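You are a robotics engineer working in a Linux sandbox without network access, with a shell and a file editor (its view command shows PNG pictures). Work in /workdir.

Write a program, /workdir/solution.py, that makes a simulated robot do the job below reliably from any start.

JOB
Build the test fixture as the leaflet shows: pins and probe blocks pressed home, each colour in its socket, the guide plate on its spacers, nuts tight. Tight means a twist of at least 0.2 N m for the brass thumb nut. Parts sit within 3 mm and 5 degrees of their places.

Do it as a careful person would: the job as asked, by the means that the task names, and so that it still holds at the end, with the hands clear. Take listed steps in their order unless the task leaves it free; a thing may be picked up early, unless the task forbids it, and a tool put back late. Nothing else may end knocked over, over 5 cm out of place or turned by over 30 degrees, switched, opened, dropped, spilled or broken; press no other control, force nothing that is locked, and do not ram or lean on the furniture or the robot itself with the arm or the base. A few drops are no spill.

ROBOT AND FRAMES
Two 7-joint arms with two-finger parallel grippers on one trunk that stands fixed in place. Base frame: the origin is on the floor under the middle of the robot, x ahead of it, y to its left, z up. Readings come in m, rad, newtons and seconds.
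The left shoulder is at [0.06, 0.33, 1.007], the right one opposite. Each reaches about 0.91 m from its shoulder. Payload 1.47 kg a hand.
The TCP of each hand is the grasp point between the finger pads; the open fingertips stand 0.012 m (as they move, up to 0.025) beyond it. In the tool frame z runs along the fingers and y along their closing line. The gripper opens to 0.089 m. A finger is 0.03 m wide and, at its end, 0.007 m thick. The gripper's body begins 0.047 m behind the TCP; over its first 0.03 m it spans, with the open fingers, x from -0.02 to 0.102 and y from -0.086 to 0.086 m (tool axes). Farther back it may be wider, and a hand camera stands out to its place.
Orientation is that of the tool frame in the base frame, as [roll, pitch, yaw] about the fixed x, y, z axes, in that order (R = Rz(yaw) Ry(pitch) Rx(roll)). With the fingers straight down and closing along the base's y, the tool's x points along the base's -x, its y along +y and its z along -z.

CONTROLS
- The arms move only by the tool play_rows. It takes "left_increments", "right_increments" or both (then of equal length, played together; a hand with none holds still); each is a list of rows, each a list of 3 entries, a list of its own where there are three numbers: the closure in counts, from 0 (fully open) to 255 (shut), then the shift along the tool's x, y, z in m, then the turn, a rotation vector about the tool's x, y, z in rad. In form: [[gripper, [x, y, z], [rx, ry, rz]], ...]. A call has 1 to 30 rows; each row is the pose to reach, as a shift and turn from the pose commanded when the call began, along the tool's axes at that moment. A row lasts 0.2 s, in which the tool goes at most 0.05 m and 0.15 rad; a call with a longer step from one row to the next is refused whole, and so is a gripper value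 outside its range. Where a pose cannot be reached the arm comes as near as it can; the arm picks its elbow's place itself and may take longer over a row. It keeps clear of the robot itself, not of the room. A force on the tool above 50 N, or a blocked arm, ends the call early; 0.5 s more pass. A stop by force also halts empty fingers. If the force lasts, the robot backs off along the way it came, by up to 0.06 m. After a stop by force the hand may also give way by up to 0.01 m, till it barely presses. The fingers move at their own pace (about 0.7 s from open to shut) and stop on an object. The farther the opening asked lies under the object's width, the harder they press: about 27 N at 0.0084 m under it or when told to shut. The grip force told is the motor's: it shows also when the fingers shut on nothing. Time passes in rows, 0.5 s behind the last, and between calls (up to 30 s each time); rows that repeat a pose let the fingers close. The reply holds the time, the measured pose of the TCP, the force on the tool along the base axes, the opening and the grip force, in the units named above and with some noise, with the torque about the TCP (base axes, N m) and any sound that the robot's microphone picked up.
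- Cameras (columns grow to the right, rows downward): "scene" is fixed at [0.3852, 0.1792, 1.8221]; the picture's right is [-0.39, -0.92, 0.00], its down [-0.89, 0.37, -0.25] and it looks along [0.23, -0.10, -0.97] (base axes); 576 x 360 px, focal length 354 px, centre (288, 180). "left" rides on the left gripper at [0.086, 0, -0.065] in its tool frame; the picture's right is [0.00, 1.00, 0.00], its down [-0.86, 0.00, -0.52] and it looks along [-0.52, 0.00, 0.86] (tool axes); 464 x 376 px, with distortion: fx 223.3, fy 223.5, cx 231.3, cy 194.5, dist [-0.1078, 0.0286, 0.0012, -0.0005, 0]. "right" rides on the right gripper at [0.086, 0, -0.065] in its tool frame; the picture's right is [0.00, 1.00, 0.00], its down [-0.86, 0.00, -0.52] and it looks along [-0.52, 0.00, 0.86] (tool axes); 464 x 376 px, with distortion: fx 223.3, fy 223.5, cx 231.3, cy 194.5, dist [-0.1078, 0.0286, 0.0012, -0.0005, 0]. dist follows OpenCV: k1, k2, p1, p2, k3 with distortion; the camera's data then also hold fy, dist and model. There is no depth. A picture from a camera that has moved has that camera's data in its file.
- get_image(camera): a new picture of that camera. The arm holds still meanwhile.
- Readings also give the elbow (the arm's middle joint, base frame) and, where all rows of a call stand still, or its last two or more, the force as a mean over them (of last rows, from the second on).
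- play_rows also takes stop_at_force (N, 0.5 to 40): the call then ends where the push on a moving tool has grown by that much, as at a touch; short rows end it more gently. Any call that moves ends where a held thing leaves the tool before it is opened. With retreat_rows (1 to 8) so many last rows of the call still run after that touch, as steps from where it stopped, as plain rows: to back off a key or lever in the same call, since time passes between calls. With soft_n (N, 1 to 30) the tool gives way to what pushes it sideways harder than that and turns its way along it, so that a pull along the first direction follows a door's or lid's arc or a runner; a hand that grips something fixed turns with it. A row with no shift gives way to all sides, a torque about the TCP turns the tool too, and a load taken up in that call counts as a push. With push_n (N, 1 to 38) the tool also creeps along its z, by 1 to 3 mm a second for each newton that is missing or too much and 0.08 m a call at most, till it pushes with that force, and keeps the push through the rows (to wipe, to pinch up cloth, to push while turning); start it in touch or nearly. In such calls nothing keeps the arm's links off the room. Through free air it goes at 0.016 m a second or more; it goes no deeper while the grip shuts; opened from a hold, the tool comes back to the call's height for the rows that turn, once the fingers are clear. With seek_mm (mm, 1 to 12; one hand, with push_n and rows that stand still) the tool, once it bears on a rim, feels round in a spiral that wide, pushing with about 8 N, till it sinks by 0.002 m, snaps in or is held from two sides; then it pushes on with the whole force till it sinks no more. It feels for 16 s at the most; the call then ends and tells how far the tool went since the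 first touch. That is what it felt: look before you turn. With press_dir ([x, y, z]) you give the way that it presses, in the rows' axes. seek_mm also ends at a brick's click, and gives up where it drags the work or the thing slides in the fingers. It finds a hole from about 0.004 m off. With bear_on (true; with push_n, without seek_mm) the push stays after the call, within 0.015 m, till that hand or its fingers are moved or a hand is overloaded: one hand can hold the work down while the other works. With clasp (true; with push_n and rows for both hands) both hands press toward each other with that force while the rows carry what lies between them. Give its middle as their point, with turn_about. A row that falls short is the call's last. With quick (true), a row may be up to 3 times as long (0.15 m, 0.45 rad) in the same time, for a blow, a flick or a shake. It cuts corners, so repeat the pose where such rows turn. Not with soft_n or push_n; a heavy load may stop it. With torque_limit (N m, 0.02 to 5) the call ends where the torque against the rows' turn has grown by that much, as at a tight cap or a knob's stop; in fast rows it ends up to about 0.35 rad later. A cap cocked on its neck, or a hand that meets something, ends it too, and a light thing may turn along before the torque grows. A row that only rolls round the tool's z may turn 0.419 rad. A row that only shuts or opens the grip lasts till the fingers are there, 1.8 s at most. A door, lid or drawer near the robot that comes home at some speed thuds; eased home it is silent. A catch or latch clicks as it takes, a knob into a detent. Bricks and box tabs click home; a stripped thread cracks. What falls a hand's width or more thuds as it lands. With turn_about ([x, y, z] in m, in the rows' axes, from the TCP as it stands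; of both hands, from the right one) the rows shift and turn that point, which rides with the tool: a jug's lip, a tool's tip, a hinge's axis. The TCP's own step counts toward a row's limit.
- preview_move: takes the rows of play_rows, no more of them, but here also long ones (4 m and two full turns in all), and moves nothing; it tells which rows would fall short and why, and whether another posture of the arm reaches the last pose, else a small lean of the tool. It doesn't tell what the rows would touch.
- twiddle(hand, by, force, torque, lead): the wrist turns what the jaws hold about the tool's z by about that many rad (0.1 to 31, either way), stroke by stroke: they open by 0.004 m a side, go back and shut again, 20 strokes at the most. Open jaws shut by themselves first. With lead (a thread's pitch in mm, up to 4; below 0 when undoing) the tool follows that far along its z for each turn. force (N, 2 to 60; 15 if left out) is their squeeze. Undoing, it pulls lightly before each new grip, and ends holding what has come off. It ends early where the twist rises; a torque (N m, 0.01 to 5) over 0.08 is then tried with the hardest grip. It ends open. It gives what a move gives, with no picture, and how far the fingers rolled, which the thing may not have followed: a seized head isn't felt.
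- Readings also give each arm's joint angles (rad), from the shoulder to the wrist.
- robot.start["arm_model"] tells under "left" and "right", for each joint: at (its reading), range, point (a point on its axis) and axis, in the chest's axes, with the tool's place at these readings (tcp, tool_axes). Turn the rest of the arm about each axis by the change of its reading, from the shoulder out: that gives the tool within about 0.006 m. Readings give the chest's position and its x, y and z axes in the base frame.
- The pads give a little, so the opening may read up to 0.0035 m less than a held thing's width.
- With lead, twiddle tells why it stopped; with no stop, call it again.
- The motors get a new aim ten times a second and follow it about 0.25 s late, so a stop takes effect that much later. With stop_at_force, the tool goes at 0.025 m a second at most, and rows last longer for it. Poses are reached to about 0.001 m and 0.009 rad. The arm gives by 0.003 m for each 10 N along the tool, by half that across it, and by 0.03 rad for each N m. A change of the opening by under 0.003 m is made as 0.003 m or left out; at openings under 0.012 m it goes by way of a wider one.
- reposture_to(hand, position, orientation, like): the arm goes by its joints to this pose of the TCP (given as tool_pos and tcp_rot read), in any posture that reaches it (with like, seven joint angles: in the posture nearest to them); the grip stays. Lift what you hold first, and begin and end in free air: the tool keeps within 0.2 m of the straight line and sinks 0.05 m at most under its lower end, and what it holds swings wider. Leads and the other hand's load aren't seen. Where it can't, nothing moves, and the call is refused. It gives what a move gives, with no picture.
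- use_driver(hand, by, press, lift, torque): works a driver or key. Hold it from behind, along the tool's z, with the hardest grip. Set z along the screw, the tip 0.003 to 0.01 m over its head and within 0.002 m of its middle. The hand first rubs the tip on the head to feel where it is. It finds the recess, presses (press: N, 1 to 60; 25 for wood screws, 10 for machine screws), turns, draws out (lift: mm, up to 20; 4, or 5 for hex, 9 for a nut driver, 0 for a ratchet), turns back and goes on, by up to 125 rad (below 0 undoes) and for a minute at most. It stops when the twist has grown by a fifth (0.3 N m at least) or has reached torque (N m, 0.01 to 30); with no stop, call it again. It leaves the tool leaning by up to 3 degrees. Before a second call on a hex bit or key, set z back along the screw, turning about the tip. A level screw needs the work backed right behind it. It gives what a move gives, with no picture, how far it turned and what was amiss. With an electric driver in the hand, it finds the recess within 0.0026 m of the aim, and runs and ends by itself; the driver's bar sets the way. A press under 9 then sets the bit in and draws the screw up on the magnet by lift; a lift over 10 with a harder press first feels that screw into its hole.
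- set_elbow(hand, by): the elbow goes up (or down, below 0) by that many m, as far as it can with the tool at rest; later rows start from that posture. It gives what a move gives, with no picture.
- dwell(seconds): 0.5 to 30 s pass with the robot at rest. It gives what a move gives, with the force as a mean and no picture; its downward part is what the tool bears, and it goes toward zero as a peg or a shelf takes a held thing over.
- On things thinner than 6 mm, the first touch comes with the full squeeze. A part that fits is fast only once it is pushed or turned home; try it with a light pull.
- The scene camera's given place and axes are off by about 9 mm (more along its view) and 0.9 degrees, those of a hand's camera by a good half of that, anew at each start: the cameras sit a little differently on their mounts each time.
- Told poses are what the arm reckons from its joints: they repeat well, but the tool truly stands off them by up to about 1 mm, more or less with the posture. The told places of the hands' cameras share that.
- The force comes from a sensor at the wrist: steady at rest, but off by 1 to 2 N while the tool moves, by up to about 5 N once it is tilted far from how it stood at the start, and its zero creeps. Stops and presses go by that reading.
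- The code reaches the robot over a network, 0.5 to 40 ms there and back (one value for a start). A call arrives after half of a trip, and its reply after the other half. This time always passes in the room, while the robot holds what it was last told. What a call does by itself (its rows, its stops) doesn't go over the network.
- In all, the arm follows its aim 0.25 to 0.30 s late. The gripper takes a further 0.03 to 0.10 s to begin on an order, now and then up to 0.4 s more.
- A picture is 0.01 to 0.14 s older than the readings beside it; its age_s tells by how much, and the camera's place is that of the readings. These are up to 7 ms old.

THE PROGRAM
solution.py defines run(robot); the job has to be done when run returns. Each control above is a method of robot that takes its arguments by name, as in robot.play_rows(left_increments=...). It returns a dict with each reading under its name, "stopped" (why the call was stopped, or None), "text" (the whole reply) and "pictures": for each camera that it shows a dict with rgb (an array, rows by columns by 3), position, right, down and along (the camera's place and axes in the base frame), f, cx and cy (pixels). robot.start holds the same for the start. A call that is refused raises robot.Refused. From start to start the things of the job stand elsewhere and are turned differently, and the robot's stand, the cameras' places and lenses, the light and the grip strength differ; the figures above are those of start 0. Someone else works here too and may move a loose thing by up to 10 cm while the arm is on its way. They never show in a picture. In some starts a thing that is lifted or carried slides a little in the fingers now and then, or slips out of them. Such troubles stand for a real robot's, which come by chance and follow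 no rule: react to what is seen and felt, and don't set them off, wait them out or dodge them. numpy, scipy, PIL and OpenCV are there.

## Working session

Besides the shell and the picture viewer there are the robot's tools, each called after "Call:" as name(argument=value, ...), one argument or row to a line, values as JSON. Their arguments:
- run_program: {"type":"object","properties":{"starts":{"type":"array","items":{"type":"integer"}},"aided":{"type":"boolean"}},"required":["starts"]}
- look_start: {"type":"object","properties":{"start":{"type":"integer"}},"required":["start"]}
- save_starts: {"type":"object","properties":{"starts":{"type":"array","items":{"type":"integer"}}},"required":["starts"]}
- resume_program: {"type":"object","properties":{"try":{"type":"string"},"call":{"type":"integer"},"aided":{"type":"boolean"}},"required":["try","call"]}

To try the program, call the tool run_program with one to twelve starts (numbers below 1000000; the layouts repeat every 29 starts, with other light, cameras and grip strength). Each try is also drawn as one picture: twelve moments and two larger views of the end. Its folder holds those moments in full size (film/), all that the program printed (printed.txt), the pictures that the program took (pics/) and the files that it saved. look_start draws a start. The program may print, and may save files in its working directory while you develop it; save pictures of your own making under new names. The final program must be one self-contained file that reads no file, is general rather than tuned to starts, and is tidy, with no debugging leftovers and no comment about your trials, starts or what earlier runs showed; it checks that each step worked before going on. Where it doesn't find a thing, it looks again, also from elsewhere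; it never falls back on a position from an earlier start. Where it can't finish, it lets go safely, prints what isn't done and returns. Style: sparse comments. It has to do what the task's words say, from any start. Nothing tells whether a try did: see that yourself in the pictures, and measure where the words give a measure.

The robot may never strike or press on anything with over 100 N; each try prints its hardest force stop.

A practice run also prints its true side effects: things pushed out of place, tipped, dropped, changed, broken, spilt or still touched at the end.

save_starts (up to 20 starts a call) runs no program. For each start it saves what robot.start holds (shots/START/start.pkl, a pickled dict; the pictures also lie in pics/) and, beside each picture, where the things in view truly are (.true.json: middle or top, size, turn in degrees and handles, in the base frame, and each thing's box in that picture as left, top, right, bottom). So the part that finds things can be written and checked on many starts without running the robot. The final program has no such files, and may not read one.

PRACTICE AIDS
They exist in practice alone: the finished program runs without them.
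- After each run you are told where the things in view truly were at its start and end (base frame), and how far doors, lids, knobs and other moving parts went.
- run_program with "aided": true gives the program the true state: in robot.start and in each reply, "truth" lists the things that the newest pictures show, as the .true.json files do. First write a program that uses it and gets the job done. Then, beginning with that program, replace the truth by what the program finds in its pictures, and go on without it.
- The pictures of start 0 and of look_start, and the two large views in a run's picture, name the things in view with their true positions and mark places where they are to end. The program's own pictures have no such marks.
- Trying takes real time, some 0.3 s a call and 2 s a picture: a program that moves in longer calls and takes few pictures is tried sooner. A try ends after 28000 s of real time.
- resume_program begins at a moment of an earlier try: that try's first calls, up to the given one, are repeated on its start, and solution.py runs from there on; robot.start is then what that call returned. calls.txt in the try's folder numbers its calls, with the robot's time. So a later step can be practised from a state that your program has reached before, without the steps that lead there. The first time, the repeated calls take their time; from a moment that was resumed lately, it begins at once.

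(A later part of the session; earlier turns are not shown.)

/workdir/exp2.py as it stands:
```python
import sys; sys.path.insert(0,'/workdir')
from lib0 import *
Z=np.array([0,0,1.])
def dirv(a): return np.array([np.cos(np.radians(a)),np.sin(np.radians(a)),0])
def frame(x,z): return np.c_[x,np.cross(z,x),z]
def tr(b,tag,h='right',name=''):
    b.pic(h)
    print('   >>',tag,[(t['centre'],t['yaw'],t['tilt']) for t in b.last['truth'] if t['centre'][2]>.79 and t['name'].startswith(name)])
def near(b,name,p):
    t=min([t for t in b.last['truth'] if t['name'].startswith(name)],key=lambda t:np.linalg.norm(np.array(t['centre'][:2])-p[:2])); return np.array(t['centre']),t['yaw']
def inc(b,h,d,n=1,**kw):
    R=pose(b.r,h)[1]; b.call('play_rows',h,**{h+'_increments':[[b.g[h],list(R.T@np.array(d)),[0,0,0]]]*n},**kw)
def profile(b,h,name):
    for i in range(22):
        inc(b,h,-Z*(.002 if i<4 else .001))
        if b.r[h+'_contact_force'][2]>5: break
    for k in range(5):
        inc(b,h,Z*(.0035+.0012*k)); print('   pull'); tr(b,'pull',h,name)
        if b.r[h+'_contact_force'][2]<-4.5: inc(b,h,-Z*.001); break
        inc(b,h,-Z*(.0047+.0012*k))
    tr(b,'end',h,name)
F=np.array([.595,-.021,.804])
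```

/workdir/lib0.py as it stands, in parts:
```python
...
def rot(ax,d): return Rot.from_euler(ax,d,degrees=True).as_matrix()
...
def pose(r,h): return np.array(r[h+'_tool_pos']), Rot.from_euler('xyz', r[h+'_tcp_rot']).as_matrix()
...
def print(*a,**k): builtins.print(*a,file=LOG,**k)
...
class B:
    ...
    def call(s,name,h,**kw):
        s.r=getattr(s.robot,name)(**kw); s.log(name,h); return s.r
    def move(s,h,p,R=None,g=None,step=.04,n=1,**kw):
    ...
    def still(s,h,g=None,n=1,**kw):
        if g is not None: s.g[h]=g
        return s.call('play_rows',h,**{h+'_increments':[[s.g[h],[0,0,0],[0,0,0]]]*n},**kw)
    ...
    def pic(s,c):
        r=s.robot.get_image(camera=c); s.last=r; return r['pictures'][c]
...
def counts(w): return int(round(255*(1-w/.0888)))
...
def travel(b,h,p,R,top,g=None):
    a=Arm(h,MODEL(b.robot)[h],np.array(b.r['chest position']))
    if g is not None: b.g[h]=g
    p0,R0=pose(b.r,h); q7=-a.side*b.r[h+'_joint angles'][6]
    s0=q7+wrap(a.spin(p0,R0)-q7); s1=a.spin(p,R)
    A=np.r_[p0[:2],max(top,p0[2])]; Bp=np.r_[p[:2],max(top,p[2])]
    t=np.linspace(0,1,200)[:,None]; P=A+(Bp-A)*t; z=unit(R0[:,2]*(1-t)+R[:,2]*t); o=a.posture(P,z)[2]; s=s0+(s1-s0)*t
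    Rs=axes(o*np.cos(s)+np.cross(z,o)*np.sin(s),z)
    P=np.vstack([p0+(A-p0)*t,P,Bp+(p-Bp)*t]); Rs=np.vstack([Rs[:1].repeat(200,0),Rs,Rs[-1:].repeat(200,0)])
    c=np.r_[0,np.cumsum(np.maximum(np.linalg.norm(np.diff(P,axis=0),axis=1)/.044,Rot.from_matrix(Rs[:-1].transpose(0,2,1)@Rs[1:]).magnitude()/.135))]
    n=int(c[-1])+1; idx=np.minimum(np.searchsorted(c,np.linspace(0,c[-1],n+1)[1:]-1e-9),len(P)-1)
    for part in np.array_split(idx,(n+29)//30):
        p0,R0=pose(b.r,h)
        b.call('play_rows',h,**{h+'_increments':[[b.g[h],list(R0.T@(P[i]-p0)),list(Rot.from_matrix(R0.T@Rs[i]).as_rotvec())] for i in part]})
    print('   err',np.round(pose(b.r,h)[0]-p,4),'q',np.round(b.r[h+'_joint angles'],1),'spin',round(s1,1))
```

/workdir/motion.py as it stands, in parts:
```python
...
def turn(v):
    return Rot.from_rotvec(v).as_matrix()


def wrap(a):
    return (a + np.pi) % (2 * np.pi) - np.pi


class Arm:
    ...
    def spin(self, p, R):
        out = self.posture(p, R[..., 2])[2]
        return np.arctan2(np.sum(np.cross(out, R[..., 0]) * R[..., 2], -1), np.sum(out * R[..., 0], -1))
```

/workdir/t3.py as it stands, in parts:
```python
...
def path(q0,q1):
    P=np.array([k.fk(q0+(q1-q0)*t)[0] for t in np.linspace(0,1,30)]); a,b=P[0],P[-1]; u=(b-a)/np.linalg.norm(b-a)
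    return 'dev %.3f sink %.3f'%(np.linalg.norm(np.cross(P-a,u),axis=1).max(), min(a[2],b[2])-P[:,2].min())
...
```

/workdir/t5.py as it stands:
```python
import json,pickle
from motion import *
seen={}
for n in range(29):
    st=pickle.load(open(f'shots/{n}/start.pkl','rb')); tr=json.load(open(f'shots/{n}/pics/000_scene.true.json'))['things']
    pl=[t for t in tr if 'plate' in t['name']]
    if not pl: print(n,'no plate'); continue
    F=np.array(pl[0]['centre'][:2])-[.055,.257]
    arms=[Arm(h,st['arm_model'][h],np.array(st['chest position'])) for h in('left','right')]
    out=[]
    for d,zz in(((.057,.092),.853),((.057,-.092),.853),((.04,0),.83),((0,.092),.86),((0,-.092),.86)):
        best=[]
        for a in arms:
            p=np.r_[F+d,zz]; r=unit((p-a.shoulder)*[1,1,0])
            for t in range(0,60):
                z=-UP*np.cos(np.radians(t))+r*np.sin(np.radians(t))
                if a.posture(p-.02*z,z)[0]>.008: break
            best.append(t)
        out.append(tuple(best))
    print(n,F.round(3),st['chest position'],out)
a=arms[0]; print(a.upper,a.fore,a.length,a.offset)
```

```bash
cd /workdir
cat > solution.py <<'EOF'
import sys; sys.path.insert(0,'/workdir')
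from exp2 import *
def txt(b): print('   ', b.r['left_wrist_torque'],b.r['left_joint angles'][6],b.r['left_tcp_rot'])
def rows(b,h,poses,**kw):
    p0,R0=pose(b.r,h)
    b.call('play_rows',h,**{h+'_increments':[[g,list(R0.T@(p-p0)),list(Rot.from_matrix(R0.T@R).as_rotvec())] for g,p,R in poses]},**kw)
def screw(b,h,c,R0,off,half,step):
    z=c[2]; a=0
    def at(g,a,z):
        Q=turn(-Z*a); return g,np.r_[c[:2],z]-Q@off,Q@R0
    op=counts(.033)
    def span(a,b_): return np.linspace(a,b_,int(abs(a-b_)/step)+2)[1:]
    b.still(h,op)
    for i in range(30):
        rows(b,h,[at(op,x,z) for x in span(a,-half)]); a=-half
        b.still(h,255); txt(b)
        rows(b,h,[at(255,x,z-(x+half)*.0002) for x in span(-half,half)],torque_limit=.2); txt(b)
        st=b.r['stopped']
        Q=pose(b.r,h)[1]@R0.T; a=-np.arctan2(Q[1,0],Q[0,0]); z-=(a+half)*.0002
        if st:
            for k in range(4):
                rows(b,h,[at(255,a+.04*(j+1),z) for j in range(2)]+[at(255,a+.08,z)]); a+=.08; txt(b)
        b.still(h,op)
        if i%3==0 or st: tr(b,'stroke',h,'brass')
        if st: break
def run(robot):
    b=B(robot); h='left'
    for src,stud,t,az,half,step in(([.505,.2755],[-.0575,.0925],0,-28,2.7,.41),([.426,.212],[.057,-.092],18,-37,.95,.14)):
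        b.g[h]=counts(.04)
        a=np.radians(t); ca,sa=np.cos(a),np.sin(a); d=dirv(az)
        R=frame(d*ca+Z*sa,d*sa-Z*ca)
        c=np.r_[src,.766]; k=.021 if t==0 else .0235
        Rp=rot('z',-az)@R
        travel(b,h,c-Rp[:,2]*k+Z*.03,Rp,.8 if t==0 else .93)
        b.move(h,c-Rp[:,2]*k); b.still(h,255); b.pic(h)
        if b.r['left_opening']<.01: return
        off=R[:,2]*k
        travel(b,h,F+np.r_[stud,.069]-off,R,.92); tr(b,'over',h,'brass')
        b.still(h,n=2,push_n=5,seek_mm=3,press_dir=list(-R[2])); txt(b); tr(b,'down',h,'brass')
        screw(b,h,pose(b.r,h)[0]+off,R,off,half,step)
        print([t for t in b.last['truth'] if 'fixture' in t['name']])
EOF
```

```text
(no output)
```

Call:
resume_program(
  try="runs/013_start10",
  call=146,
  aided=true,
)

```text
start 10: the program crashed; ended at 277 s after 54 calls; force stops 0; side effects: fx nut3 is still touched; picture: runs/016_start10/film.png
truly, at the start (base frame, m): green guide plate middle [0.65, 0.236, 0.784], turned -90.0 degrees; white spacer middle [0.509, 0.122, 0.774], turned 78.0 degrees; white spacer middle [0.42, 0.091, 0.774], turned 27.0 degrees; white spacer middle [0.425, 0.302, 0.774], turned -135.0 degrees; white spacer middle [0.462, -0.176, 0.774], turned -148.0 degrees; blue probe block middle [0.734, -0.273, 0.767], turned 172.0 degrees; red probe block middle [0.584, -0.401, 0.761], turned -25.0 degrees; blue probe block middle [0.634, -0.37, 0.767], turned 128.0 degrees; yellow probe block middle [0.405, -0.214, 0.761], turned -178.0 degrees; blue probe block middle [0.73, -0.135, 0.767], turned -3.0 degrees; red probe block middle [0.716, -0.335, 0.767], turned -74.0 degrees; red probe block middle [0.452, -0.33, 0.767], turned 175.0 degrees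; yellow probe block middle [0.394, 0.0, 0.759], turned -164.0 degrees; yellow probe block middle [0.405, -0.1, 0.763], turned -154.0 degrees; tooling pin middle [0.465, -0.111, 0.765], turned 81.0 degrees; tooling pin middle [0.523, -0.166, 0.765], turned 74.0 degrees
truly, at the end (base frame, m): green guide plate middle [0.594, -0.02, 0.85], turned -90.0 degrees; white spacer middle [0.46, -0.27, 0.767], turned 179.0 degrees; blue probe block middle [0.734, -0.273, 0.767], turned 175.0 degrees; red probe block middle [0.584, -0.401, 0.76], turned -24.0 degrees; blue probe block middle [0.634, -0.37, 0.767], turned 129.0 degrees; yellow probe block middle [0.405, -0.214, 0.761], turned -178.0 degrees; blue probe block middle [0.73, -0.135, 0.767], turned -3.0 degrees; red probe block middle [0.716, -0.335, 0.767], turned -75.0 degrees; yellow probe block middle [0.394, 0.0, 0.759], turned -164.0 degrees; yellow probe block middle [0.406, -0.099, 0.761], turned -156.0 degrees; tooling pin middle [0.522, -0.166, 0.765], turned 74.0 degrees; brass thumb nut middle [0.468, 0.345, 0.766], turned 149.0 degrees; brass thumb nut middle [0.537, 0.072, 0.85], turned 166.0 degrees; brass thumb nut middle [0.483, 0.05, 0.766], turned -16.0 degrees; brass thumb nut middle [0.426, 0.212, 0.766], turned 41.0 degrees; fixture kitting board middle [0.575, -0.02, 0.76], turned -90.0 degrees
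Traceback (most recent call last):
  File "solution.py", line 38, in run
    travel(b,h,F+np.r_[stud,.069]-off,R,.92); tr(b,'over',h,'brass')
    ~~~~~~^^^^^^^^^^^^^^^^^^^^^^^^^^^^^^^^^^
  File "/workdir/lib0.py", line 86, in travel
    b.call('play_rows',h,**{h+'_increments':[[b.g[h],list(R0.T@(P[i]-p0)),list(Rot.from_matrix(R0.T@Rs[i]).as_rotvec())] for i in part]})
    ~~~~~~^^^^^^^^^^^^^^^^^^^^^^^^^^^^^^^^^^^^^^^^^^^^^^^^^^^^^^^^^^^^^^^^^^^^^^^^^^^^^^^^^^^^^^^^^^^^^^^^^^^^^^^^^^^^^^^^^^^^^^^^^^^^^^^
  File "/workdir/lib0.py", line 40, in call
    s.r=getattr(s.robot,name)(**kw); s.log(name,h); return s.r
        ~~~~~~~~~~~~~~~~~~~~~^^^^^^
Refused: row 1 steps farther than a row can; nothing moved
```

```bash
cd /workdir; cut -c1-330 runs/016_start10/log.txt | sed 's/play_ //' | head -120
```

```text
[2147] t=190.4 l p=[0.5061, 0.2754, 0.8166] F=[0.1, -0.1, -0.6] op=0.0403  
   err [ 0.0011 -0.0001 -0.0004] q [ 0.4  0.2 -0.3  2.3  0.1  0.7  0.1] spin -0.1
[2147] t=191.1 l p=[0.5048, 0.2757, 0.7878] F=[0.2, -0.3, -0.6] op=0.0403  
[2148] t=192.3 l p=[0.5042, 0.2754, 0.7876] F=[0.2, -0.5, -0.2] op=0.0264  
[2152] t=195.4 l p=[0.5371, 0.0724, 0.8946] F=[0.4, -0.1, -0.9] op=0.0264  
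   err [-0.0004  0.0009  0.0006] q [ 0.7  0.3 -0.2  1.9  0.1  1.  -0. ] spin -0.0
   >> over [([0.539, 0.072, 0.873], -175.0, 0)]
[2157] t=198.7 l p=[0.5364, 0.0725, 0.879] F=[0.5, 0.1, -0.3] op=0.0257 stopped in row 2 (left hand): it sank and bears again, or is held from two sides {'the left tool went since the first touch': [-0.0003, 0.0001, -0.0051]}
    [0.01, 0.03, -0.02] -0.054 [3.135, -0.002, -0.496]
   >> down [([0.537, 0.072, 0.857], -171.0, 0)]
[2159] t=200.4 l p=[0.5364, 0.0725, 0.879] F=[0.2, 0.0, -0.3] op=0.0329  
[2161] t=202.3 l p=[0.5367, 0.0719, 0.879] F=[0.1, -0.3, -0.3] op=0.0329  
[2162] t=203.3 l p=[0.537, 0.0722, 0.8788] F=[1.4, 0.8, -0.5] op=0.0264  
    [0.03, -0.02, 0.02] 2.539 [3.14, 0.005, 2.213]
[2167] t=206.6 l p=[0.5368, 0.0717, 0.8778] F=[3.3, 0.1, -0.4] op=0.0264  
    [-0.02, 0.02, 0.03] -2.63 [3.14, 0.002, 3.091]
[2168] t=208.0 l p=[0.5358, 0.0718, 0.8778] F=[0.7, 0.1, -0.4] op=0.0329  
   >> stroke [([0.537, 0.072, 0.856], -121.0, 0)]
[2170] t=211.4 l p=[0.5365, 0.0727, 0.8775] F=[0.1, 0.0, -0.5] op=0.0329  
[2172] t=212.3 l p=[0.5363, 0.0728, 0.8776] F=[-0.7, 0.2, -0.2] op=0.0269  
    [-0.01, 0.05, 0.01] 2.548 [3.14, 0.002, 2.217]
[2177] t=215.7 l p=[0.5362, 0.0721, 0.8769] F=[-1.9, -1.3, 0.0] op=0.0269  
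    [0.0, 0.06, 0.03] -2.632 [-3.14, 0.002, 3.084]
[2178] t=216.6 l p=[0.5367, 0.0727, 0.8771] F=[0.4, -0.3, -0.5] op=0.0329  
[2180] t=220.0 l p=[0.5362, 0.0719, 0.877] F=[0.3, -0.2, -0.3] op=0.0329  
[2181] t=220.9 l p=[0.5366, 0.0728, 0.8769] F=[0.7, 1.0, -0.3] op=0.0269  
    [0.08, 0.02, 0.01] 2.545 [-3.138, -0.005, 2.21]
[2186] t=224.2 l p=[0.5359, 0.0717, 0.876] F=[0.4, -1.0, -0.4] op=0.0264  
    [-0.16, 0.08, -0.03] -2.632 [3.142, 0.007, 3.093]
[2187] t=225.2 l p=[0.536, 0.0717, 0.8761] F=[0.2, 0.0, -0.5] op=0.0329  
[2189] t=228.5 l p=[0.5371, 0.0735, 0.8753] F=[-0.3, -0.3, -0.4] op=0.0329  
[2190] t=229.5 l p=[0.5368, 0.0725, 0.8754] F=[0.8, -0.4, -0.4] op=0.0259  
    [0.0, 0.05, -0.02] 2.532 [-3.138, -0.005, 2.21]
[2196] t=232.8 l p=[0.5356, 0.0719, 0.8744] F=[0.1, -1.8, -0.5] op=0.0247  
    [-0.12, 0.07, -0.02] -2.623 [-3.138, 0.002, 3.096]
[2197] t=233.7 l p=[0.5359, 0.0731, 0.8746] F=[0.0, -0.1, -0.4] op=0.0331  
   >> stroke [([0.537, 0.072, 0.853], 43.0, 0)]
[2200] t=237.1 l p=[0.5373, 0.0731, 0.8748] F=[0.2, -0.1, -0.5] op=0.0331  
[2201] t=238.0 l p=[0.5368, 0.0723, 0.8749] F=[0.2, -0.6, -0.3] op=0.0247  
    [0.02, 0.04, 0.0] 2.539 [3.138, 0.001, 2.21]
[2208] t=241.4 l p=[0.5367, 0.0719, 0.8738] F=[1.0, -2.0, -0.6] op=0.0247  
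    [0.04, -0.14, -0.02] -2.639 [-3.14, -0.003, 3.093]
[2210] t=242.7 l p=[0.5361, 0.0725, 0.8734] F=[0.3, -0.1, -0.4] op=0.0331  
[2212] t=246.0 l p=[0.536, 0.0723, 0.874] F=[0.3, 0.0, -0.4] op=0.0331  
[2213] t=247.0 l p=[0.5368, 0.0722, 0.8742] F=[0.0, -0.4, 0.0] op=0.0247  
    [0.06, 0.05, 0.02] 2.545 [3.141, 0.0, 2.213]
[2222] t=250.3 l p=[0.5368, 0.0719, 0.8732] F=[3.5, -2.9, -0.1] op=0.0247  
    [0.08, 0.03, 0.03] -2.634 [-3.142, 0.005, 3.088]
[2225] t=251.7 l p=[0.5367, 0.0719, 0.873] F=[0.0, -0.2, -0.3] op=0.0331  
[2227] t=255.0 l p=[0.536, 0.0731, 0.8712] F=[0.5, -0.4, -0.2] op=0.0331  
[2228] t=256.1 l p=[0.5359, 0.0734, 0.8712] F=[0.1, 0.3, -0.2] op=0.0247  
    [0.04, 0.07, 0.0] 2.546 [-3.136, -0.005, 2.218]
[2236] t=259.5 l p=[0.5351, 0.072, 0.8703] F=[-2.0, -0.7, -0.3] op=0.0247  
    [-0.17, 0.13, 0.12] -2.62 [-3.14, 0.0, 3.1]
[2237] t=260.4 l p=[0.5369, 0.0727, 0.8716] F=[0.0, -0.3, -0.3] op=0.0331  
   >> stroke [([0.537, 0.072, 0.85], 178.0, 0)]
[2240] t=263.8 l p=[0.5361, 0.0723, 0.8711] F=[0.5, 0.1, -0.4] op=0.0331  
[2241] t=264.7 l p=[0.5364, 0.0725, 0.8714] F=[-0.1, -0.2, -0.1] op=0.0257  
    [0.01, 0.07, 0.05] 2.541 [3.137, 0.002, 2.213]
[2243] t=265.6 l p=[0.5365, 0.0722, 0.8714] F=[2.1, -0.6, -0.3] op=0.0259 stopped in row 3 (left hand): the torque grew by the amount asked; the commanded 
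    [-0.03, 0.04, 0.0] 2.332 [3.131, 0.004, 1.981]
[2245] t=266.8 l p=[0.5366, 0.073, 0.8716] F=[0.6, -0.9, -0.5] op=0.0264  
    [0.05, -0.08, 0.17] 2.25 [-3.135, -0.002, 1.906]
[2246] t=267.9 l p=[0.5366, 0.0727, 0.8716] F=[3.8, -0.3, -0.1] op=0.0264  
    [0.09, 0.1, 0.19] 2.176 [-3.141, -0.002, 1.824]
[2248] t=269.0 l p=[0.5366, 0.0731, 0.8714] F=[3.3, 0.7, -0.3] op=0.0269  
    [0.08, 0.0, 0.19] 2.098 [3.136, -0.002, 1.736]
[2250] t=270.2 l p=[0.5367, 0.0731, 0.8715] F=[3.6, 2.6, -0.5] op=0.0269  
    [0.05, 0.01, 0.13] 2.025 [3.14, 0.004, 1.665]
[2252] t=271.5 l p=[0.5367, 0.073, 0.8715] F=[0.1, -0.2, -0.2] op=0.0329  
   >> stroke [([0.537, 0.072, 0.85], 166.0, 0)]
[]
[2254] t=275.1 l p=[0.4182, 0.2115, 0.8178] F=[0.3, -0.2, -0.2] op=0.0396  
   err [-0.0005 -0.0005 -0.0005] q [ 0.8 -0.1 -0.5  2.8 -0.7  0.2  1.2] spin -0.8
[2255] t=275.8 l p=[0.4192, 0.2121, 0.7889] F=[0.4, -0.4, -0.3] op=0.0396  
[2256] t=277.0 l p=[0.4194, 0.212, 0.7892] F=[0.9, -0.5, 0.6] op=0.0271  
```

```bash
cd /workdir && tail -8 runs/016_start10/calls.txt; python - <<'EOF'
s=open('solution.py').read()
i=s.index('def run(')
s=s[:i]+'''def run(robot):
    b=B(robot); h='left'
    for tq in(.25,.35,.5):
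        b.call('twiddle',h,hand=h,by=3,lead=1.25,torque=tq); txt(b); tr(b,'tw',h,'brass')
    for src,stud,t,az,half,step in(([.426,.212],[.057,-.092],18,-37,.95,.14),):
        b.g[h]=counts(.04)
        a=np.radians(t); ca,sa=np.cos(a),np.sin(a); d=dirv(az)
        R=frame(d*ca+Z*sa,d*sa-Z*ca)
        c=np.r_[src,.766]; k=.0235
        Rp=rot('z',-az+80)@R
        travel(b,h,c-Rp[:,2]*k+Z*.03,Rp,.8 if t==0 else .93)
        b.move(h,c-Rp[:,2]*k); b.still(h,255); b.pic(h)
        if b.r['left_opening']<.01: return
        off=R[:,2]*k
        travel(b,h,F+np.r_[stud,.069]-off,R,.92); tr(b,'over',h,'brass')
        b.still(h,n=2,push_n=5,seek_mm=3,press_dir=list(-R[2])); txt(b); tr(b,'down',h,'brass')
        screw(b,h,pose(b.r,h)[0]+off,R,off,half,step)
        print([t for t in b.last['truth'] if 'fixture' in t['name']])
'''
open('solution.py','w').write(s)
EOF
```

```text
192 269.0 s play_rows
193 270.2 s play_rows
194 271.5 s play_rows
195 271.5 s get_image
196 275.1 s play_rows
197 275.8 s play_rows
198 277.0 s play_rows
199 277.0 s get_image
```

Call:
resume_program(
  try="runs/016_start10",
  call=195,
  aided=true,
)

```text
start 10: the program crashed; ended at 312 s after 11 calls; force stops 0; side effects: fx nut3 is still touched; picture: runs/017_start10/film.png
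truly, at the start (base frame, m): green guide plate middle [0.65, 0.236, 0.784], turned -90.0 degrees; white spacer middle [0.509, 0.122, 0.774], turned 78.0 degrees; white spacer middle [0.42, 0.091, 0.774], turned 27.0 degrees; white spacer middle [0.425, 0.302, 0.774], turned -135.0 degrees; white spacer middle [0.462, -0.176, 0.774], turned -148.0 degrees; blue probe block middle [0.734, -0.273, 0.767], turned 172.0 degrees; red probe block middle [0.584, -0.401, 0.761], turned -25.0 degrees; blue probe block middle [0.634, -0.37, 0.767], turned 128.0 degrees; yellow probe block middle [0.405, -0.214, 0.761], turned -178.0 degrees; blue probe block middle [0.73, -0.135, 0.767], turned -3.0 degrees; red probe block middle [0.716, -0.335, 0.767], turned -74.0 degrees; red probe block middle [0.452, -0.33, 0.767], turned 175.0 degrees; yellow probe block middle [0.394, 0.0, 0.759], turned -164.0 degrees; yellow probe block middle [0.405, -0.1, 0.763], turned -154.0 degrees; tooling pin middle [0.465, -0.111, 0.765], turned 81.0 degrees; tooling pin middle [0.523, -0.166, 0.765], turned 74.0 degrees
truly, at the end (base frame, m): green guide plate middle [0.594, -0.02, 0.85], turned -90.0 degrees; white spacer middle [0.46, -0.27, 0.767], turned 179.0 degrees; blue probe block middle [0.734, -0.273, 0.767], turned 176.0 degrees; red probe block middle [0.584, -0.401, 0.76], turned -24.0 degrees; blue probe block middle [0.634, -0.37, 0.767], turned 129.0 degrees; yellow probe block middle [0.405, -0.214, 0.761], turned -178.0 degrees; blue probe block middle [0.73, -0.135, 0.767], turned -3.0 degrees; red probe block middle [0.716, -0.335, 0.767], turned -75.0 degrees; yellow probe block middle [0.394, 0.0, 0.759], turned -164.0 degrees; yellow probe block middle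 [0.406, -0.099, 0.761], turned -155.0 degrees; tooling pin middle [0.522, -0.166, 0.765], turned 74.0 degrees; brass thumb nut middle [0.468, 0.345, 0.766], turned 149.0 degrees; brass thumb nut middle [0.537, 0.072, 0.85], turned 162.0 degrees; brass thumb nut middle [0.483, 0.05, 0.766], turned -16.0 degrees; brass thumb nut middle [0.426, 0.212, 0.766], turned 42.0 degrees; fixture kitting board middle [0.575, -0.02, 0.76], turned -90.0 degrees
Traceback (most recent call last):
  File "solution.py", line 40, in run
    travel(b,h,F+np.r_[stud,.069]-off,R,.92); tr(b,'over',h,'brass')
    ~~~~~~^^^^^^^^^^^^^^^^^^^^^^^^^^^^^^^^^^
  File "/workdir/lib0.py", line 86, in travel
    b.call('play_rows',h,**{h+'_increments':[[b.g[h],list(R0.T@(P[i]-p0)),list(Rot.from_matrix(R0.T@Rs[i]).as_rotvec())] for i in part]})
    ~~~~~~^^^^^^^^^^^^^^^^^^^^^^^^^^^^^^^^^^^^^^^^^^^^^^^^^^^^^^^^^^^^^^^^^^^^^^^^^^^^^^^^^^^^^^^^^^^^^^^^^^^^^^^^^^^^^^^^^^^^^^^^^^^^^^^
  File "/workdir/lib0.py", line 40, in call
    s.r=getattr(s.robot,name)(**kw); s.log(name,h); return s.r
        ~~~~~~~~~~~~~~~~~~~~~^^^^^^
Refused: row 1 steps farther than a row can; nothing moved
```

```bash
cd /workdir; cut -c1-260 runs/017_start10/log.txt | sed 's/play_ //' > v/l.txt; head -42 v/l.txt; echo ...; grep '>>' v/l.txt | tail -8; tail -22 v/l.txt; tail -1 runs/017_start10/log.txt
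```

```text
twidd [2447] t=283.6 l p=[0.5373, 0.0736, 0.8718] F=[0.1, -0.3, -0.3] op=0.0401 the twist at the wrist rose to the torque asked for {'fingers rolled': 0.349, 'strokes': 2}
    [0.05, 0.01, 0.01] 1.677 [3.142, 0.007, 1.304]
   >> tw [([0.537, 0.072, 0.85], 164.0, 0)]
twidd [2466] t=295.0 l p=[0.5372, 0.0737, 0.8718] F=[0.3, -0.1, -0.5] op=0.0379 the twist at the wrist rose to the torque asked for {'fingers rolled': 0.017, 'strokes': 2}
    [0.02, 0.04, 0.0] 1.613 [3.141, 0.007, 1.236]
   >> tw [([0.537, 0.072, 0.85], 163.0, 0)]
twidd [2484] t=304.1 l p=[0.5366, 0.0707, 0.8717] F=[0.1, -0.2, -0.3] op=0.0377  {'fingers rolled': 3.002, 'strokes': 2}
    [0.03, 0.02, 0.0] -1.196 [-3.142, -0.006, -1.759]
   >> tw [([0.537, 0.072, 0.85], 162.0, 0)]
[2490] t=310.4 l p=[0.4251, 0.2055, 0.819] F=[0.1, 0.3, -0.5] op=0.0408  
   err [0.0004 0.0007 0.0007] q [ 0.3  0.1  0.2  2.5 -0.4  0.8  2.3] spin -2.2
[2491] t=311.2 l p=[0.4241, 0.204, 0.7873] F=[0.3, -0.4, -0.2] op=0.0408  
[2492] t=312.3 l p=[0.4252, 0.2043, 0.7875] F=[0.4, -0.1, 0.1] op=0.0247  
...
   >> tw [([0.537, 0.072, 0.85], 164.0, 0)]
   >> tw [([0.537, 0.072, 0.85], 163.0, 0)]
   >> tw [([0.537, 0.072, 0.85], 162.0, 0)]
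twidd [2447] t=283.6 l p=[0.5373, 0.0736, 0.8718] F=[0.1, -0.3, -0.3] op=0.0401 the twist at the wrist rose to the torque asked for {'fingers rolled': 0.349, 'strokes': 2}
    [0.05, 0.01, 0.01] 1.677 [3.142, 0.007, 1.304]
   >> tw [([0.537, 0.072, 0.85], 164.0, 0)]
twidd [2466] t=295.0 l p=[0.5372, 0.0737, 0.8718] F=[0.3, -0.1, -0.5] op=0.0379 the twist at the wrist rose to the torque asked for {'fingers rolled': 0.017, 'strokes': 2}
    [0.02, 0.04, 0.0] 1.613 [3.141, 0.007, 1.236]
   >> tw [([0.537, 0.072, 0.85], 163.0, 0)]
twidd [2484] t=304.1 l p=[0.5366, 0.0707, 0.8717] F=[0.1, -0.2, -0.3] op=0.0377  {'fingers rolled': 3.002, 'strokes': 2}
    [0.03, 0.02, 0.0] -1.196 [-3.142, -0.006, -1.759]
   >> tw [([0.537, 0.072, 0.85], 162.0, 0)]
[2490] t=310.4 l p=[0.4251, 0.2055, 0.819] F=[0.1, 0.3, -0.5] op=0.0408  
   err [0.0004 0.0007 0.0007] q [ 0.3  0.1  0.2  2.5 -0.4  0.8  2.3] spin -2.2
[2491] t=311.2 l p=[0.4241, 0.204, 0.7873] F=[0.3, -0.4, -0.2] op=0.0408  
[2492] t=312.3 l p=[0.4252, 0.2043, 0.7875] F=[0.4, -0.1, 0.1] op=0.0247  
play_ [2492] t=312.3 l p=[0.4252, 0.2043, 0.7875] F=[0.4, -0.1, 0.1] op=0.0247  
```

```bash
cd /workdir
python - <<'EOF'
s=open('lib0.py').read()
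s=s.replace("""    s0=q7+wrap(a.spin(p0,R0)-q7); s1=a.spin(p,R)
    A=np.r_[p0[:2],max(top,p0[2])]; Bp=np.r_[p[:2],max(top,p[2])]
""","""    A=np.r_[p0[:2],max(top,p0[2])]; Bp=np.r_[p[:2],max(top,p[2])]
    s0=q7+wrap(a.spin(A,R0)-q7); s1=a.spin(Bp,R)
""")
open('lib0.py','w').write(s)
s=open('solution.py').read()
s=s.replace("""    for tq in(.25,.35,.5):
        b.call('twiddle',h,hand=h,by=3,lead=1.25,torque=tq); txt(b); tr(b,'tw',h,'brass')
""","")
s=s.replace("""        print([t for t in b.last['truth'] if 'fixture' in t['name']])
""","""        print([t for t in b.last['truth'] if 'fixture' in t['name']])
        b.call('twiddle',h,hand=h,by=1,lead=1.25,torque=.3); txt(b); tr(b,'tw',h,'brass')
        b.call('twiddle',h,hand=h,by=1,lead=1.25,torque=.3); txt(b); tr(b,'tw',h,'brass')
""")
s=s.replace("""            for k in range(4):
                rows(b,h,[at(255,a+.04*(j+1),z) for j in range(2)]+[at(255,a+.08,z)]); a+=.08; txt(b)
""","            pass\n")
open('solution.py','w').write(s)
EOF
tail -6 runs/017_start10/calls.txt
```

```text
200 304.1 s twiddle
201 304.1 s get_image
202 310.4 s play_rows
203 311.2 s play_rows
204 312.3 s play_rows
205 312.3 s get_image
```

Call:
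resume_program(
  try="runs/016_start10",
  call=195,
  aided=true,
)

```text
start 10: the program ran to its end; ended at 494 s after 105 calls; force stops 0; side effects: none; picture: runs/018_start10/film.png
truly, at the start (base frame, m): green guide plate middle [0.65, 0.236, 0.784], turned -90.0 degrees; white spacer middle [0.509, 0.122, 0.774], turned 78.0 degrees; white spacer middle [0.42, 0.091, 0.774], turned 27.0 degrees; white spacer middle [0.425, 0.302, 0.774], turned -135.0 degrees; white spacer middle [0.462, -0.176, 0.774], turned -148.0 degrees; blue probe block middle [0.734, -0.273, 0.767], turned 172.0 degrees; red probe block middle [0.584, -0.401, 0.761], turned -25.0 degrees; blue probe block middle [0.634, -0.37, 0.767], turned 128.0 degrees; yellow probe block middle [0.405, -0.214, 0.761], turned -178.0 degrees; blue probe block middle [0.73, -0.135, 0.767], turned -3.0 degrees; red probe block middle [0.716, -0.335, 0.767], turned -74.0 degrees; red probe block middle [0.452, -0.33, 0.767], turned 175.0 degrees; yellow probe block middle [0.394, 0.0, 0.759], turned -164.0 degrees; yellow probe block middle [0.405, -0.1, 0.763], turned -154.0 degrees; tooling pin middle [0.465, -0.111, 0.765], turned 81.0 degrees; tooling pin middle [0.523, -0.166, 0.765], turned 74.0 degrees
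truly, at the end (base frame, m): green guide plate middle [0.595, -0.021, 0.85], turned -90.0 degrees; white spacer middle [0.538, -0.112, 0.82], turned 28.0 degrees; white spacer middle [0.46, -0.27, 0.767], turned 179.0 degrees; blue probe block middle [0.734, -0.274, 0.767], turned 176.0 degrees; red probe block middle [0.584, -0.402, 0.76], turned -23.0 degrees; blue probe block middle [0.634, -0.37, 0.767], turned 128.0 degrees; yellow probe block middle [0.404, -0.214, 0.761], turned -178.0 degrees; blue probe block middle [0.73, -0.135, 0.767], turned -3.0 degrees; red probe block middle [0.716, -0.335, 0.767], turned -74.0 degrees; red probe block middle [0.633, -0.044, 0.817], turned 90.0 degrees; yellow probe block middle [0.394, 0.0, 0.759], turned -164.0 degrees; yellow probe block middle [0.406, -0.099, 0.761], turned -155.0 degrees; tooling pin middle [0.574, -0.09, 0.832], turned -119.0 degrees; tooling pin middle [0.523, -0.167, 0.765], turned 74.0 degrees; brass thumb nut middle [0.537, 0.072, 0.85], turned 166.0 degrees; brass thumb nut middle [0.483, 0.05, 0.766], turned -16.0 degrees
```

```bash
cd /workdir; cut -c1-200 runs/018_start10/log.txt | sed 's/play_ //' > v/l.txt; head -32 v/l.txt; echo ...; grep '>>' v/l.txt | tail -12; tail -22 v/l.txt; grep fixture runs/018_start10/log.txt
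```

```text
[2596] t=273.7 l p=[0.4249, 0.2044, 0.818] F=[0.3, -0.1, -0.5] op=0.0396  
   err [ 0.0002 -0.0004 -0.0003] q [ 0.9  0.1 -0.5  2.5 -0.4  0.8  2.2] spin -2.1
[2597] t=274.4 l p=[0.4246, 0.2046, 0.7881] F=[0.3, -0.4, -0.1] op=0.0396  
[2598] t=275.6 l p=[0.4244, 0.2048, 0.7882] F=[0.8, -0.1, 0.2] op=0.0247  
[2605] t=280.1 l p=[0.6455, -0.1089, 0.8962] F=[0.2, 0.0, -1.0] op=0.0247  
   err [-0.0007 -0.0003  0.0009] q [ 0.7  0.8 -0.1  1.2  0.1  0.8 -0.1] spin 0.0
   >> over [([0.651, -0.113, 0.874], -83.0, 1)]
[2613] t=284.3 l p=[0.645, -0.1079, 0.8796] F=[0.9, -0.5, 0.4] op=0.0247 stopped in row 2 (left hand): it sank and bears again, or is held from two sides {'the left tool went since the first tou
    [0.07, 0.04, -0.01] -0.052 [-3.142, -0.316, -0.644]
   >> down [([0.651, -0.112, 0.857], -83.0, 0)]
[2615] t=285.3 l p=[0.645, -0.1078, 0.8794] F=[0.2, -0.1, -0.2] op=0.0331  
[2617] t=287.2 l p=[0.6436, -0.1149, 0.8801] F=[0.2, -0.2, -0.2] op=0.0331  
[2618] t=288.2 l p=[0.6437, -0.1145, 0.8801] F=[-0.4, 0.4, -0.1] op=0.0259  
    [0.07, -0.01, 0.01] 0.993 [3.14, -0.314, 0.304]
[2626] t=291.5 l p=[0.651, -0.1054, 0.8797] F=[3.3, -2.7, 0.9] op=0.0247  
    [0.01, 0.03, 0.03] -1.065 [-3.138, -0.319, -1.597]
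[2628] t=292.9 l p=[0.6509, -0.1054, 0.8795] F=[0.0, 0.0, -0.3] op=0.0331  
   >> stroke []
[2632] t=296.2 l p=[0.6436, -0.1145, 0.8792] F=[0.3, -0.6, -0.6] op=0.0331  
[2633] t=297.3 l p=[0.6435, -0.1146, 0.8789] F=[0.4, -0.5, 0.1] op=0.0269  
    [0.04, 0.06, 0.03] 1.014 [-3.138, -0.312, 0.307]
[2640] t=300.7 l p=[0.6511, -0.1044, 0.8783] F=[-1.2, -1.6, -0.5] op=0.0269  
    [0.0, 0.03, -0.05] -1.045 [3.142, -0.311, -1.597]
[2641] t=301.6 l p=[0.6513, -0.104, 0.8788] F=[0.3, 0.0, -0.5] op=0.0329  
[2643] t=305.0 l p=[0.6434, -0.1154, 0.8793] F=[0.3, -0.2, 0.1] op=0.0329  
[2645] t=305.9 l p=[0.6437, -0.1145, 0.8789] F=[0.2, 1.7, 0.1] op=0.0247  
    [0.07, 0.05, 0.06] 1.014 [-3.142, -0.314, 0.311]
[2653] t=309.2 l p=[0.651, -0.1045, 0.8784] F=[0.0, 1.1, -0.3] op=0.0247  
    [0.02, 0.04, 0.0] -1.054 [-3.14, -0.314, -1.6]
[2654] t=310.2 l p=[0.651, -0.1047, 0.8787] F=[0.1, -0.1, -0.3] op=0.0331  
[2656] t=313.5 l p=[0.6436, -0.1152, 0.8779] F=[0.5, 0.0, -0.5] op=0.0331  
[2658] t=314.5 l p=[0.6435, -0.1144, 0.878] F=[-1.3, 2.1, 0.0] op=0.0269  
...
   >> over [([0.651, -0.113, 0.874], -83.0, 1)]
   >> down [([0.651, -0.112, 0.857], -83.0, 0)]
   >> stroke []
   >> stroke []
   >> stroke []
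   >> stroke []
   >> stroke []
   >> stroke []
   >> stroke []
   >> stroke [([0.651, -0.112, 0.849], 122.0, 0)]
   >> tw []
   >> tw []
[2877] t=453.1 l p=[0.651, -0.1054, 0.8717] F=[0.3, -0.6, -0.3] op=0.0331  
   >> stroke []
[2880] t=456.5 l p=[0.6438, -0.1139, 0.8724] F=[0.1, -0.2, -0.1] op=0.0331  
[2882] t=457.4 l p=[0.6434, -0.1149, 0.8731] F=[-0.2, -0.2, 0.4] op=0.0269  
    [0.08, 0.02, 0.04] 1.042 [-3.135, -0.314, 0.302]
[2891] t=460.8 l p=[0.6509, -0.1046, 0.8723] F=[-0.9, 0.6, 1.2] op=0.0269  
    [-0.02, 0.06, 0.04] -1.026 [3.14, -0.321, -1.597]
[2892] t=462.1 l p=[0.6514, -0.1044, 0.8714] F=[-0.1, -0.1, 0.0] op=0.0329  
[2894] t=465.6 l p=[0.6434, -0.1155, 0.8728] F=[0.1, -0.2, 0.3] op=0.0329  
[2896] t=466.5 l p=[0.6439, -0.1145, 0.8723] F=[-0.1, -0.1, 0.3] op=0.0259  
    [0.05, 0.07, 0.05] 1.042 [-3.14, -0.318, 0.309]
[2902] t=469.5 l p=[0.6477, -0.1064, 0.8723] F=[2.9, -1.1, 0.1] op=0.0257 stopped in row 11 (left hand): the torque grew by the amount asked; the commande 
    [-0.01, 0.01, 0.09] -0.503 [3.14, -0.316, -1.091]
[2903] t=470.5 l p=[0.6476, -0.1064, 0.8722] F=[0.2, -0.4, 0.2] op=0.0336  
   >> stroke [([0.651, -0.112, 0.849], 122.0, 0)]
[]
twidd [2919] t=482.1 l p=[0.648, -0.1062, 0.8726] F=[0.4, 0.1, 0.0] op=0.0384 the twist at the wrist rose to the torque asked for {'fingers rolled': 0.017, 'strokes': 2}
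    [-0.01, 0.05, -0.01] -0.675 [-3.094, -0.307, -1.285]
   >> tw []
twidd [2936] t=493.7 l p=[0.6484, -0.106, 0.8722] F=[0.3, -0.2, 0.0] op=0.0384 the twist at the wrist rose to the torque asked for {'fingers rolled': 0.017, 'strokes': 2}
    [0.02, 0.05, -0.02] -0.737 [-3.093, -0.302, -1.346]
   >> tw []
```

```bash
cd /workdir
grep -il 'click\|sound' runs/*/log.txt runs/*/printed.txt; cut -c1-260 runs/010_start10/log.txt | sed 's/play_ //' | head -70
```

```text
t=16.1 r p=[0.567, -0.1141, 0.8794] F=[-0.6, 1.4, -1.7] op=0.0139  
   err [-0.0003  0.0005  0.    ] q [ 0.1  0.3  0.   2.2  1.7  1.  -2.6] spin -2.5
   >> over [([0.575, -0.093, 0.876], -117.0, 4, [0.852, 0.899])]
t=16.9 r p=[0.5678, -0.1147, 0.8452] F=[-0.5, 1.8, -2.0] op=0.0139  
   >> near [([0.576, -0.094, 0.842], -120.0, 1, [0.819, 0.865])]
t=28.3 r p=[0.5669, -0.1118, 0.8232] F=[-1.9, 1.8, 0.4] op=0.0139 stopped in row 3 (right hand): it sank and bears again, or is held from two side {'the right tool went since the first touch': [-0.0012, 0.0027, -0.0168], 'heard': 'snap'}
   >> seek [([0.575, -0.091, 0.829], -117.0, 2, [0.806, 0.852])]
t=29.9 r p=[0.5671, -0.1123, 0.8224] F=[-17.5, -10.0, 32.7] op=0.0139  
   >> push [([0.575, -0.091, 0.829], -116.0, 4, [0.805, 0.852])]
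t=31.6 r p=[0.5693, -0.1137, 0.823] F=[3.1, 1.2, -1.2] op=0.0252  
t=32.6 r p=[0.5681, -0.1063, 0.8863] F=[-0.6, 2.0, -1.9] op=0.0259  
   >> released [([0.573, -0.091, 0.829], -116.0, 4, [0.805, 0.852])]
[ 0.452 -0.33   0.767] 175.0
t=37.2 r p=[0.4605, -0.3308, 0.8386] F=[-0.3, -0.9, 0.1] op=0.0319  
   err [ 0.0002 -0.0001  0.0006] q [ 0.1  0.2 -0.1  2.1  0.1  1.1  0. ] spin 0.1
t=38.1 r p=[0.4604, -0.3301, 0.7919] F=[-0.3, -0.3, -0.6] op=0.0319  
t=39.3 r p=[0.4603, -0.3305, 0.7864] F=[-0.7, 0.2, 0.1] op=0.0319 stopped in row 1 (right hand): the force on the tool changed by as much as was a 
t=40.0 r p=[0.4601, -0.3305, 0.7886] F=[0.0, -0.4, -0.3] op=0.0319  
t=41.1 r p=[0.46, -0.3305, 0.7886] F=[-0.2, -0.3, -0.3] op=0.018  
off [-0.00014225  0.00019915  0.02303801]
t=42.6 r p=[0.4595, -0.331, 0.9183] F=[-0.4, -0.1, -0.4] op=0.018  
   >> lifted [([0.451, -0.331, 0.897], -126.0, 90, [0.888, 0.906])]
t=47.0 r p=[0.6104, -0.1323, 0.862] F=[-0.5, 1.6, -1.9] op=0.018  
   err [0.0013 0.0004 0.0005] q [-0.2  0.6  0.2  1.9  1.4  1.1 -2.6] spin -2.5
   >> over [([0.614, -0.111, 0.854], -98.0, 7, [0.833, 0.874])]
t=47.8 r p=[0.6086, -0.1333, 0.8375] F=[-1.0, 1.7, -1.9] op=0.018  
t=48.9 r p=[0.6083, -0.133, 0.8316] F=[-1.3, 1.1, -0.9] op=0.018 stopped in row 1 (right hand): the force on the tool changed by as much as was a 
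   >> down [([0.612, -0.112, 0.824], -100.0, 1, [0.804, 0.843])]
t=49.8 r p=[0.6082, -0.133, 0.8316] F=[-1.0, 1.0, -1.5] op=0.0281  
   >> open [([0.613, -0.112, 0.824], -100.0, 0, [0.804, 0.843])]
t=50.8 r p=[0.608, -0.1329, 0.9012] F=[-0.7, 1.4, -1.7] op=0.0281  
   >> released [([0.613, -0.112, 0.824], -100.0, 0, [0.804, 0.843])]
t=54.5 r p=[0.6136, -0.1121, 0.8947] F=[0.7, 0.5, -0.5] op=0.0281  
   err [ 0.0006 -0.0006  0.0012] q [ 0.6  0.5 -0.2  1.6  0.1  1.1  0.5] spin 0.6
   >> above [([0.613, -0.112, 0.824], -100.0, 0, [0.804, 0.843])]
t=55.5 r p=[0.6128, -0.1112, 0.8402] F=[0.1, -0.3, 0.2] op=0.0281  
t=56.5 r p=[0.6126, -0.1113, 0.8399] F=[0.1, -0.1, -0.3] op=0.018  
   >> regrasp [([0.612, -0.112, 0.824], -99.0, 0, [0.804, 0.844])]
t=57.4 r p=[0.6124, -0.1115, 0.8794] F=[0.2, 0.1, -1.0] op=0.018  
t=58.5 r p=[0.6349, -0.0226, 0.8797] F=[0.2, 0.1, -0.5] op=0.018  
t=59.4 r p=[0.6351, -0.0231, 0.8512] F=[-0.2, 0.5, -1.0] op=0.018  
   >> near [([0.635, -0.024, 0.835], -89.0, 0, [0.816, 0.855])]
t=67.3 r p=[0.6347, -0.0198, 0.84] F=[1.0, -0.2, 1.0] op=0.018 stopped in row 3 (right hand): it sank and bears again, or is held from two side {'the right tool went since the first touch': [-0.0012, 0.0032, -0.0075], 'heard': 'snap'}
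   >> seek [([0.634, -0.02, 0.824], -90.0, 0, [0.805, 0.844])]
t=68.9 r p=[0.6361, -0.0197, 0.8366] F=[-12.2, -7.4, 29.6] op=0.018  
   >> push [([0.635, -0.02, 0.824], -90.0, 1, [0.805, 0.844])]
t=70.7 r p=[0.6361, -0.0198, 0.8365] F=[0.5, 0.1, -0.7] op=0.0281  
t=71.7 r p=[0.635, -0.0197, 0.8958] F=[0.2, -0.1, -0.5] op=0.0281  
   >> released [([0.635, -0.02, 0.824], -90.0, 1, [0.805, 0.844]), ([0.574, -0.091, 0.829], -116.0, 4, [0.805, 0.852])]
```

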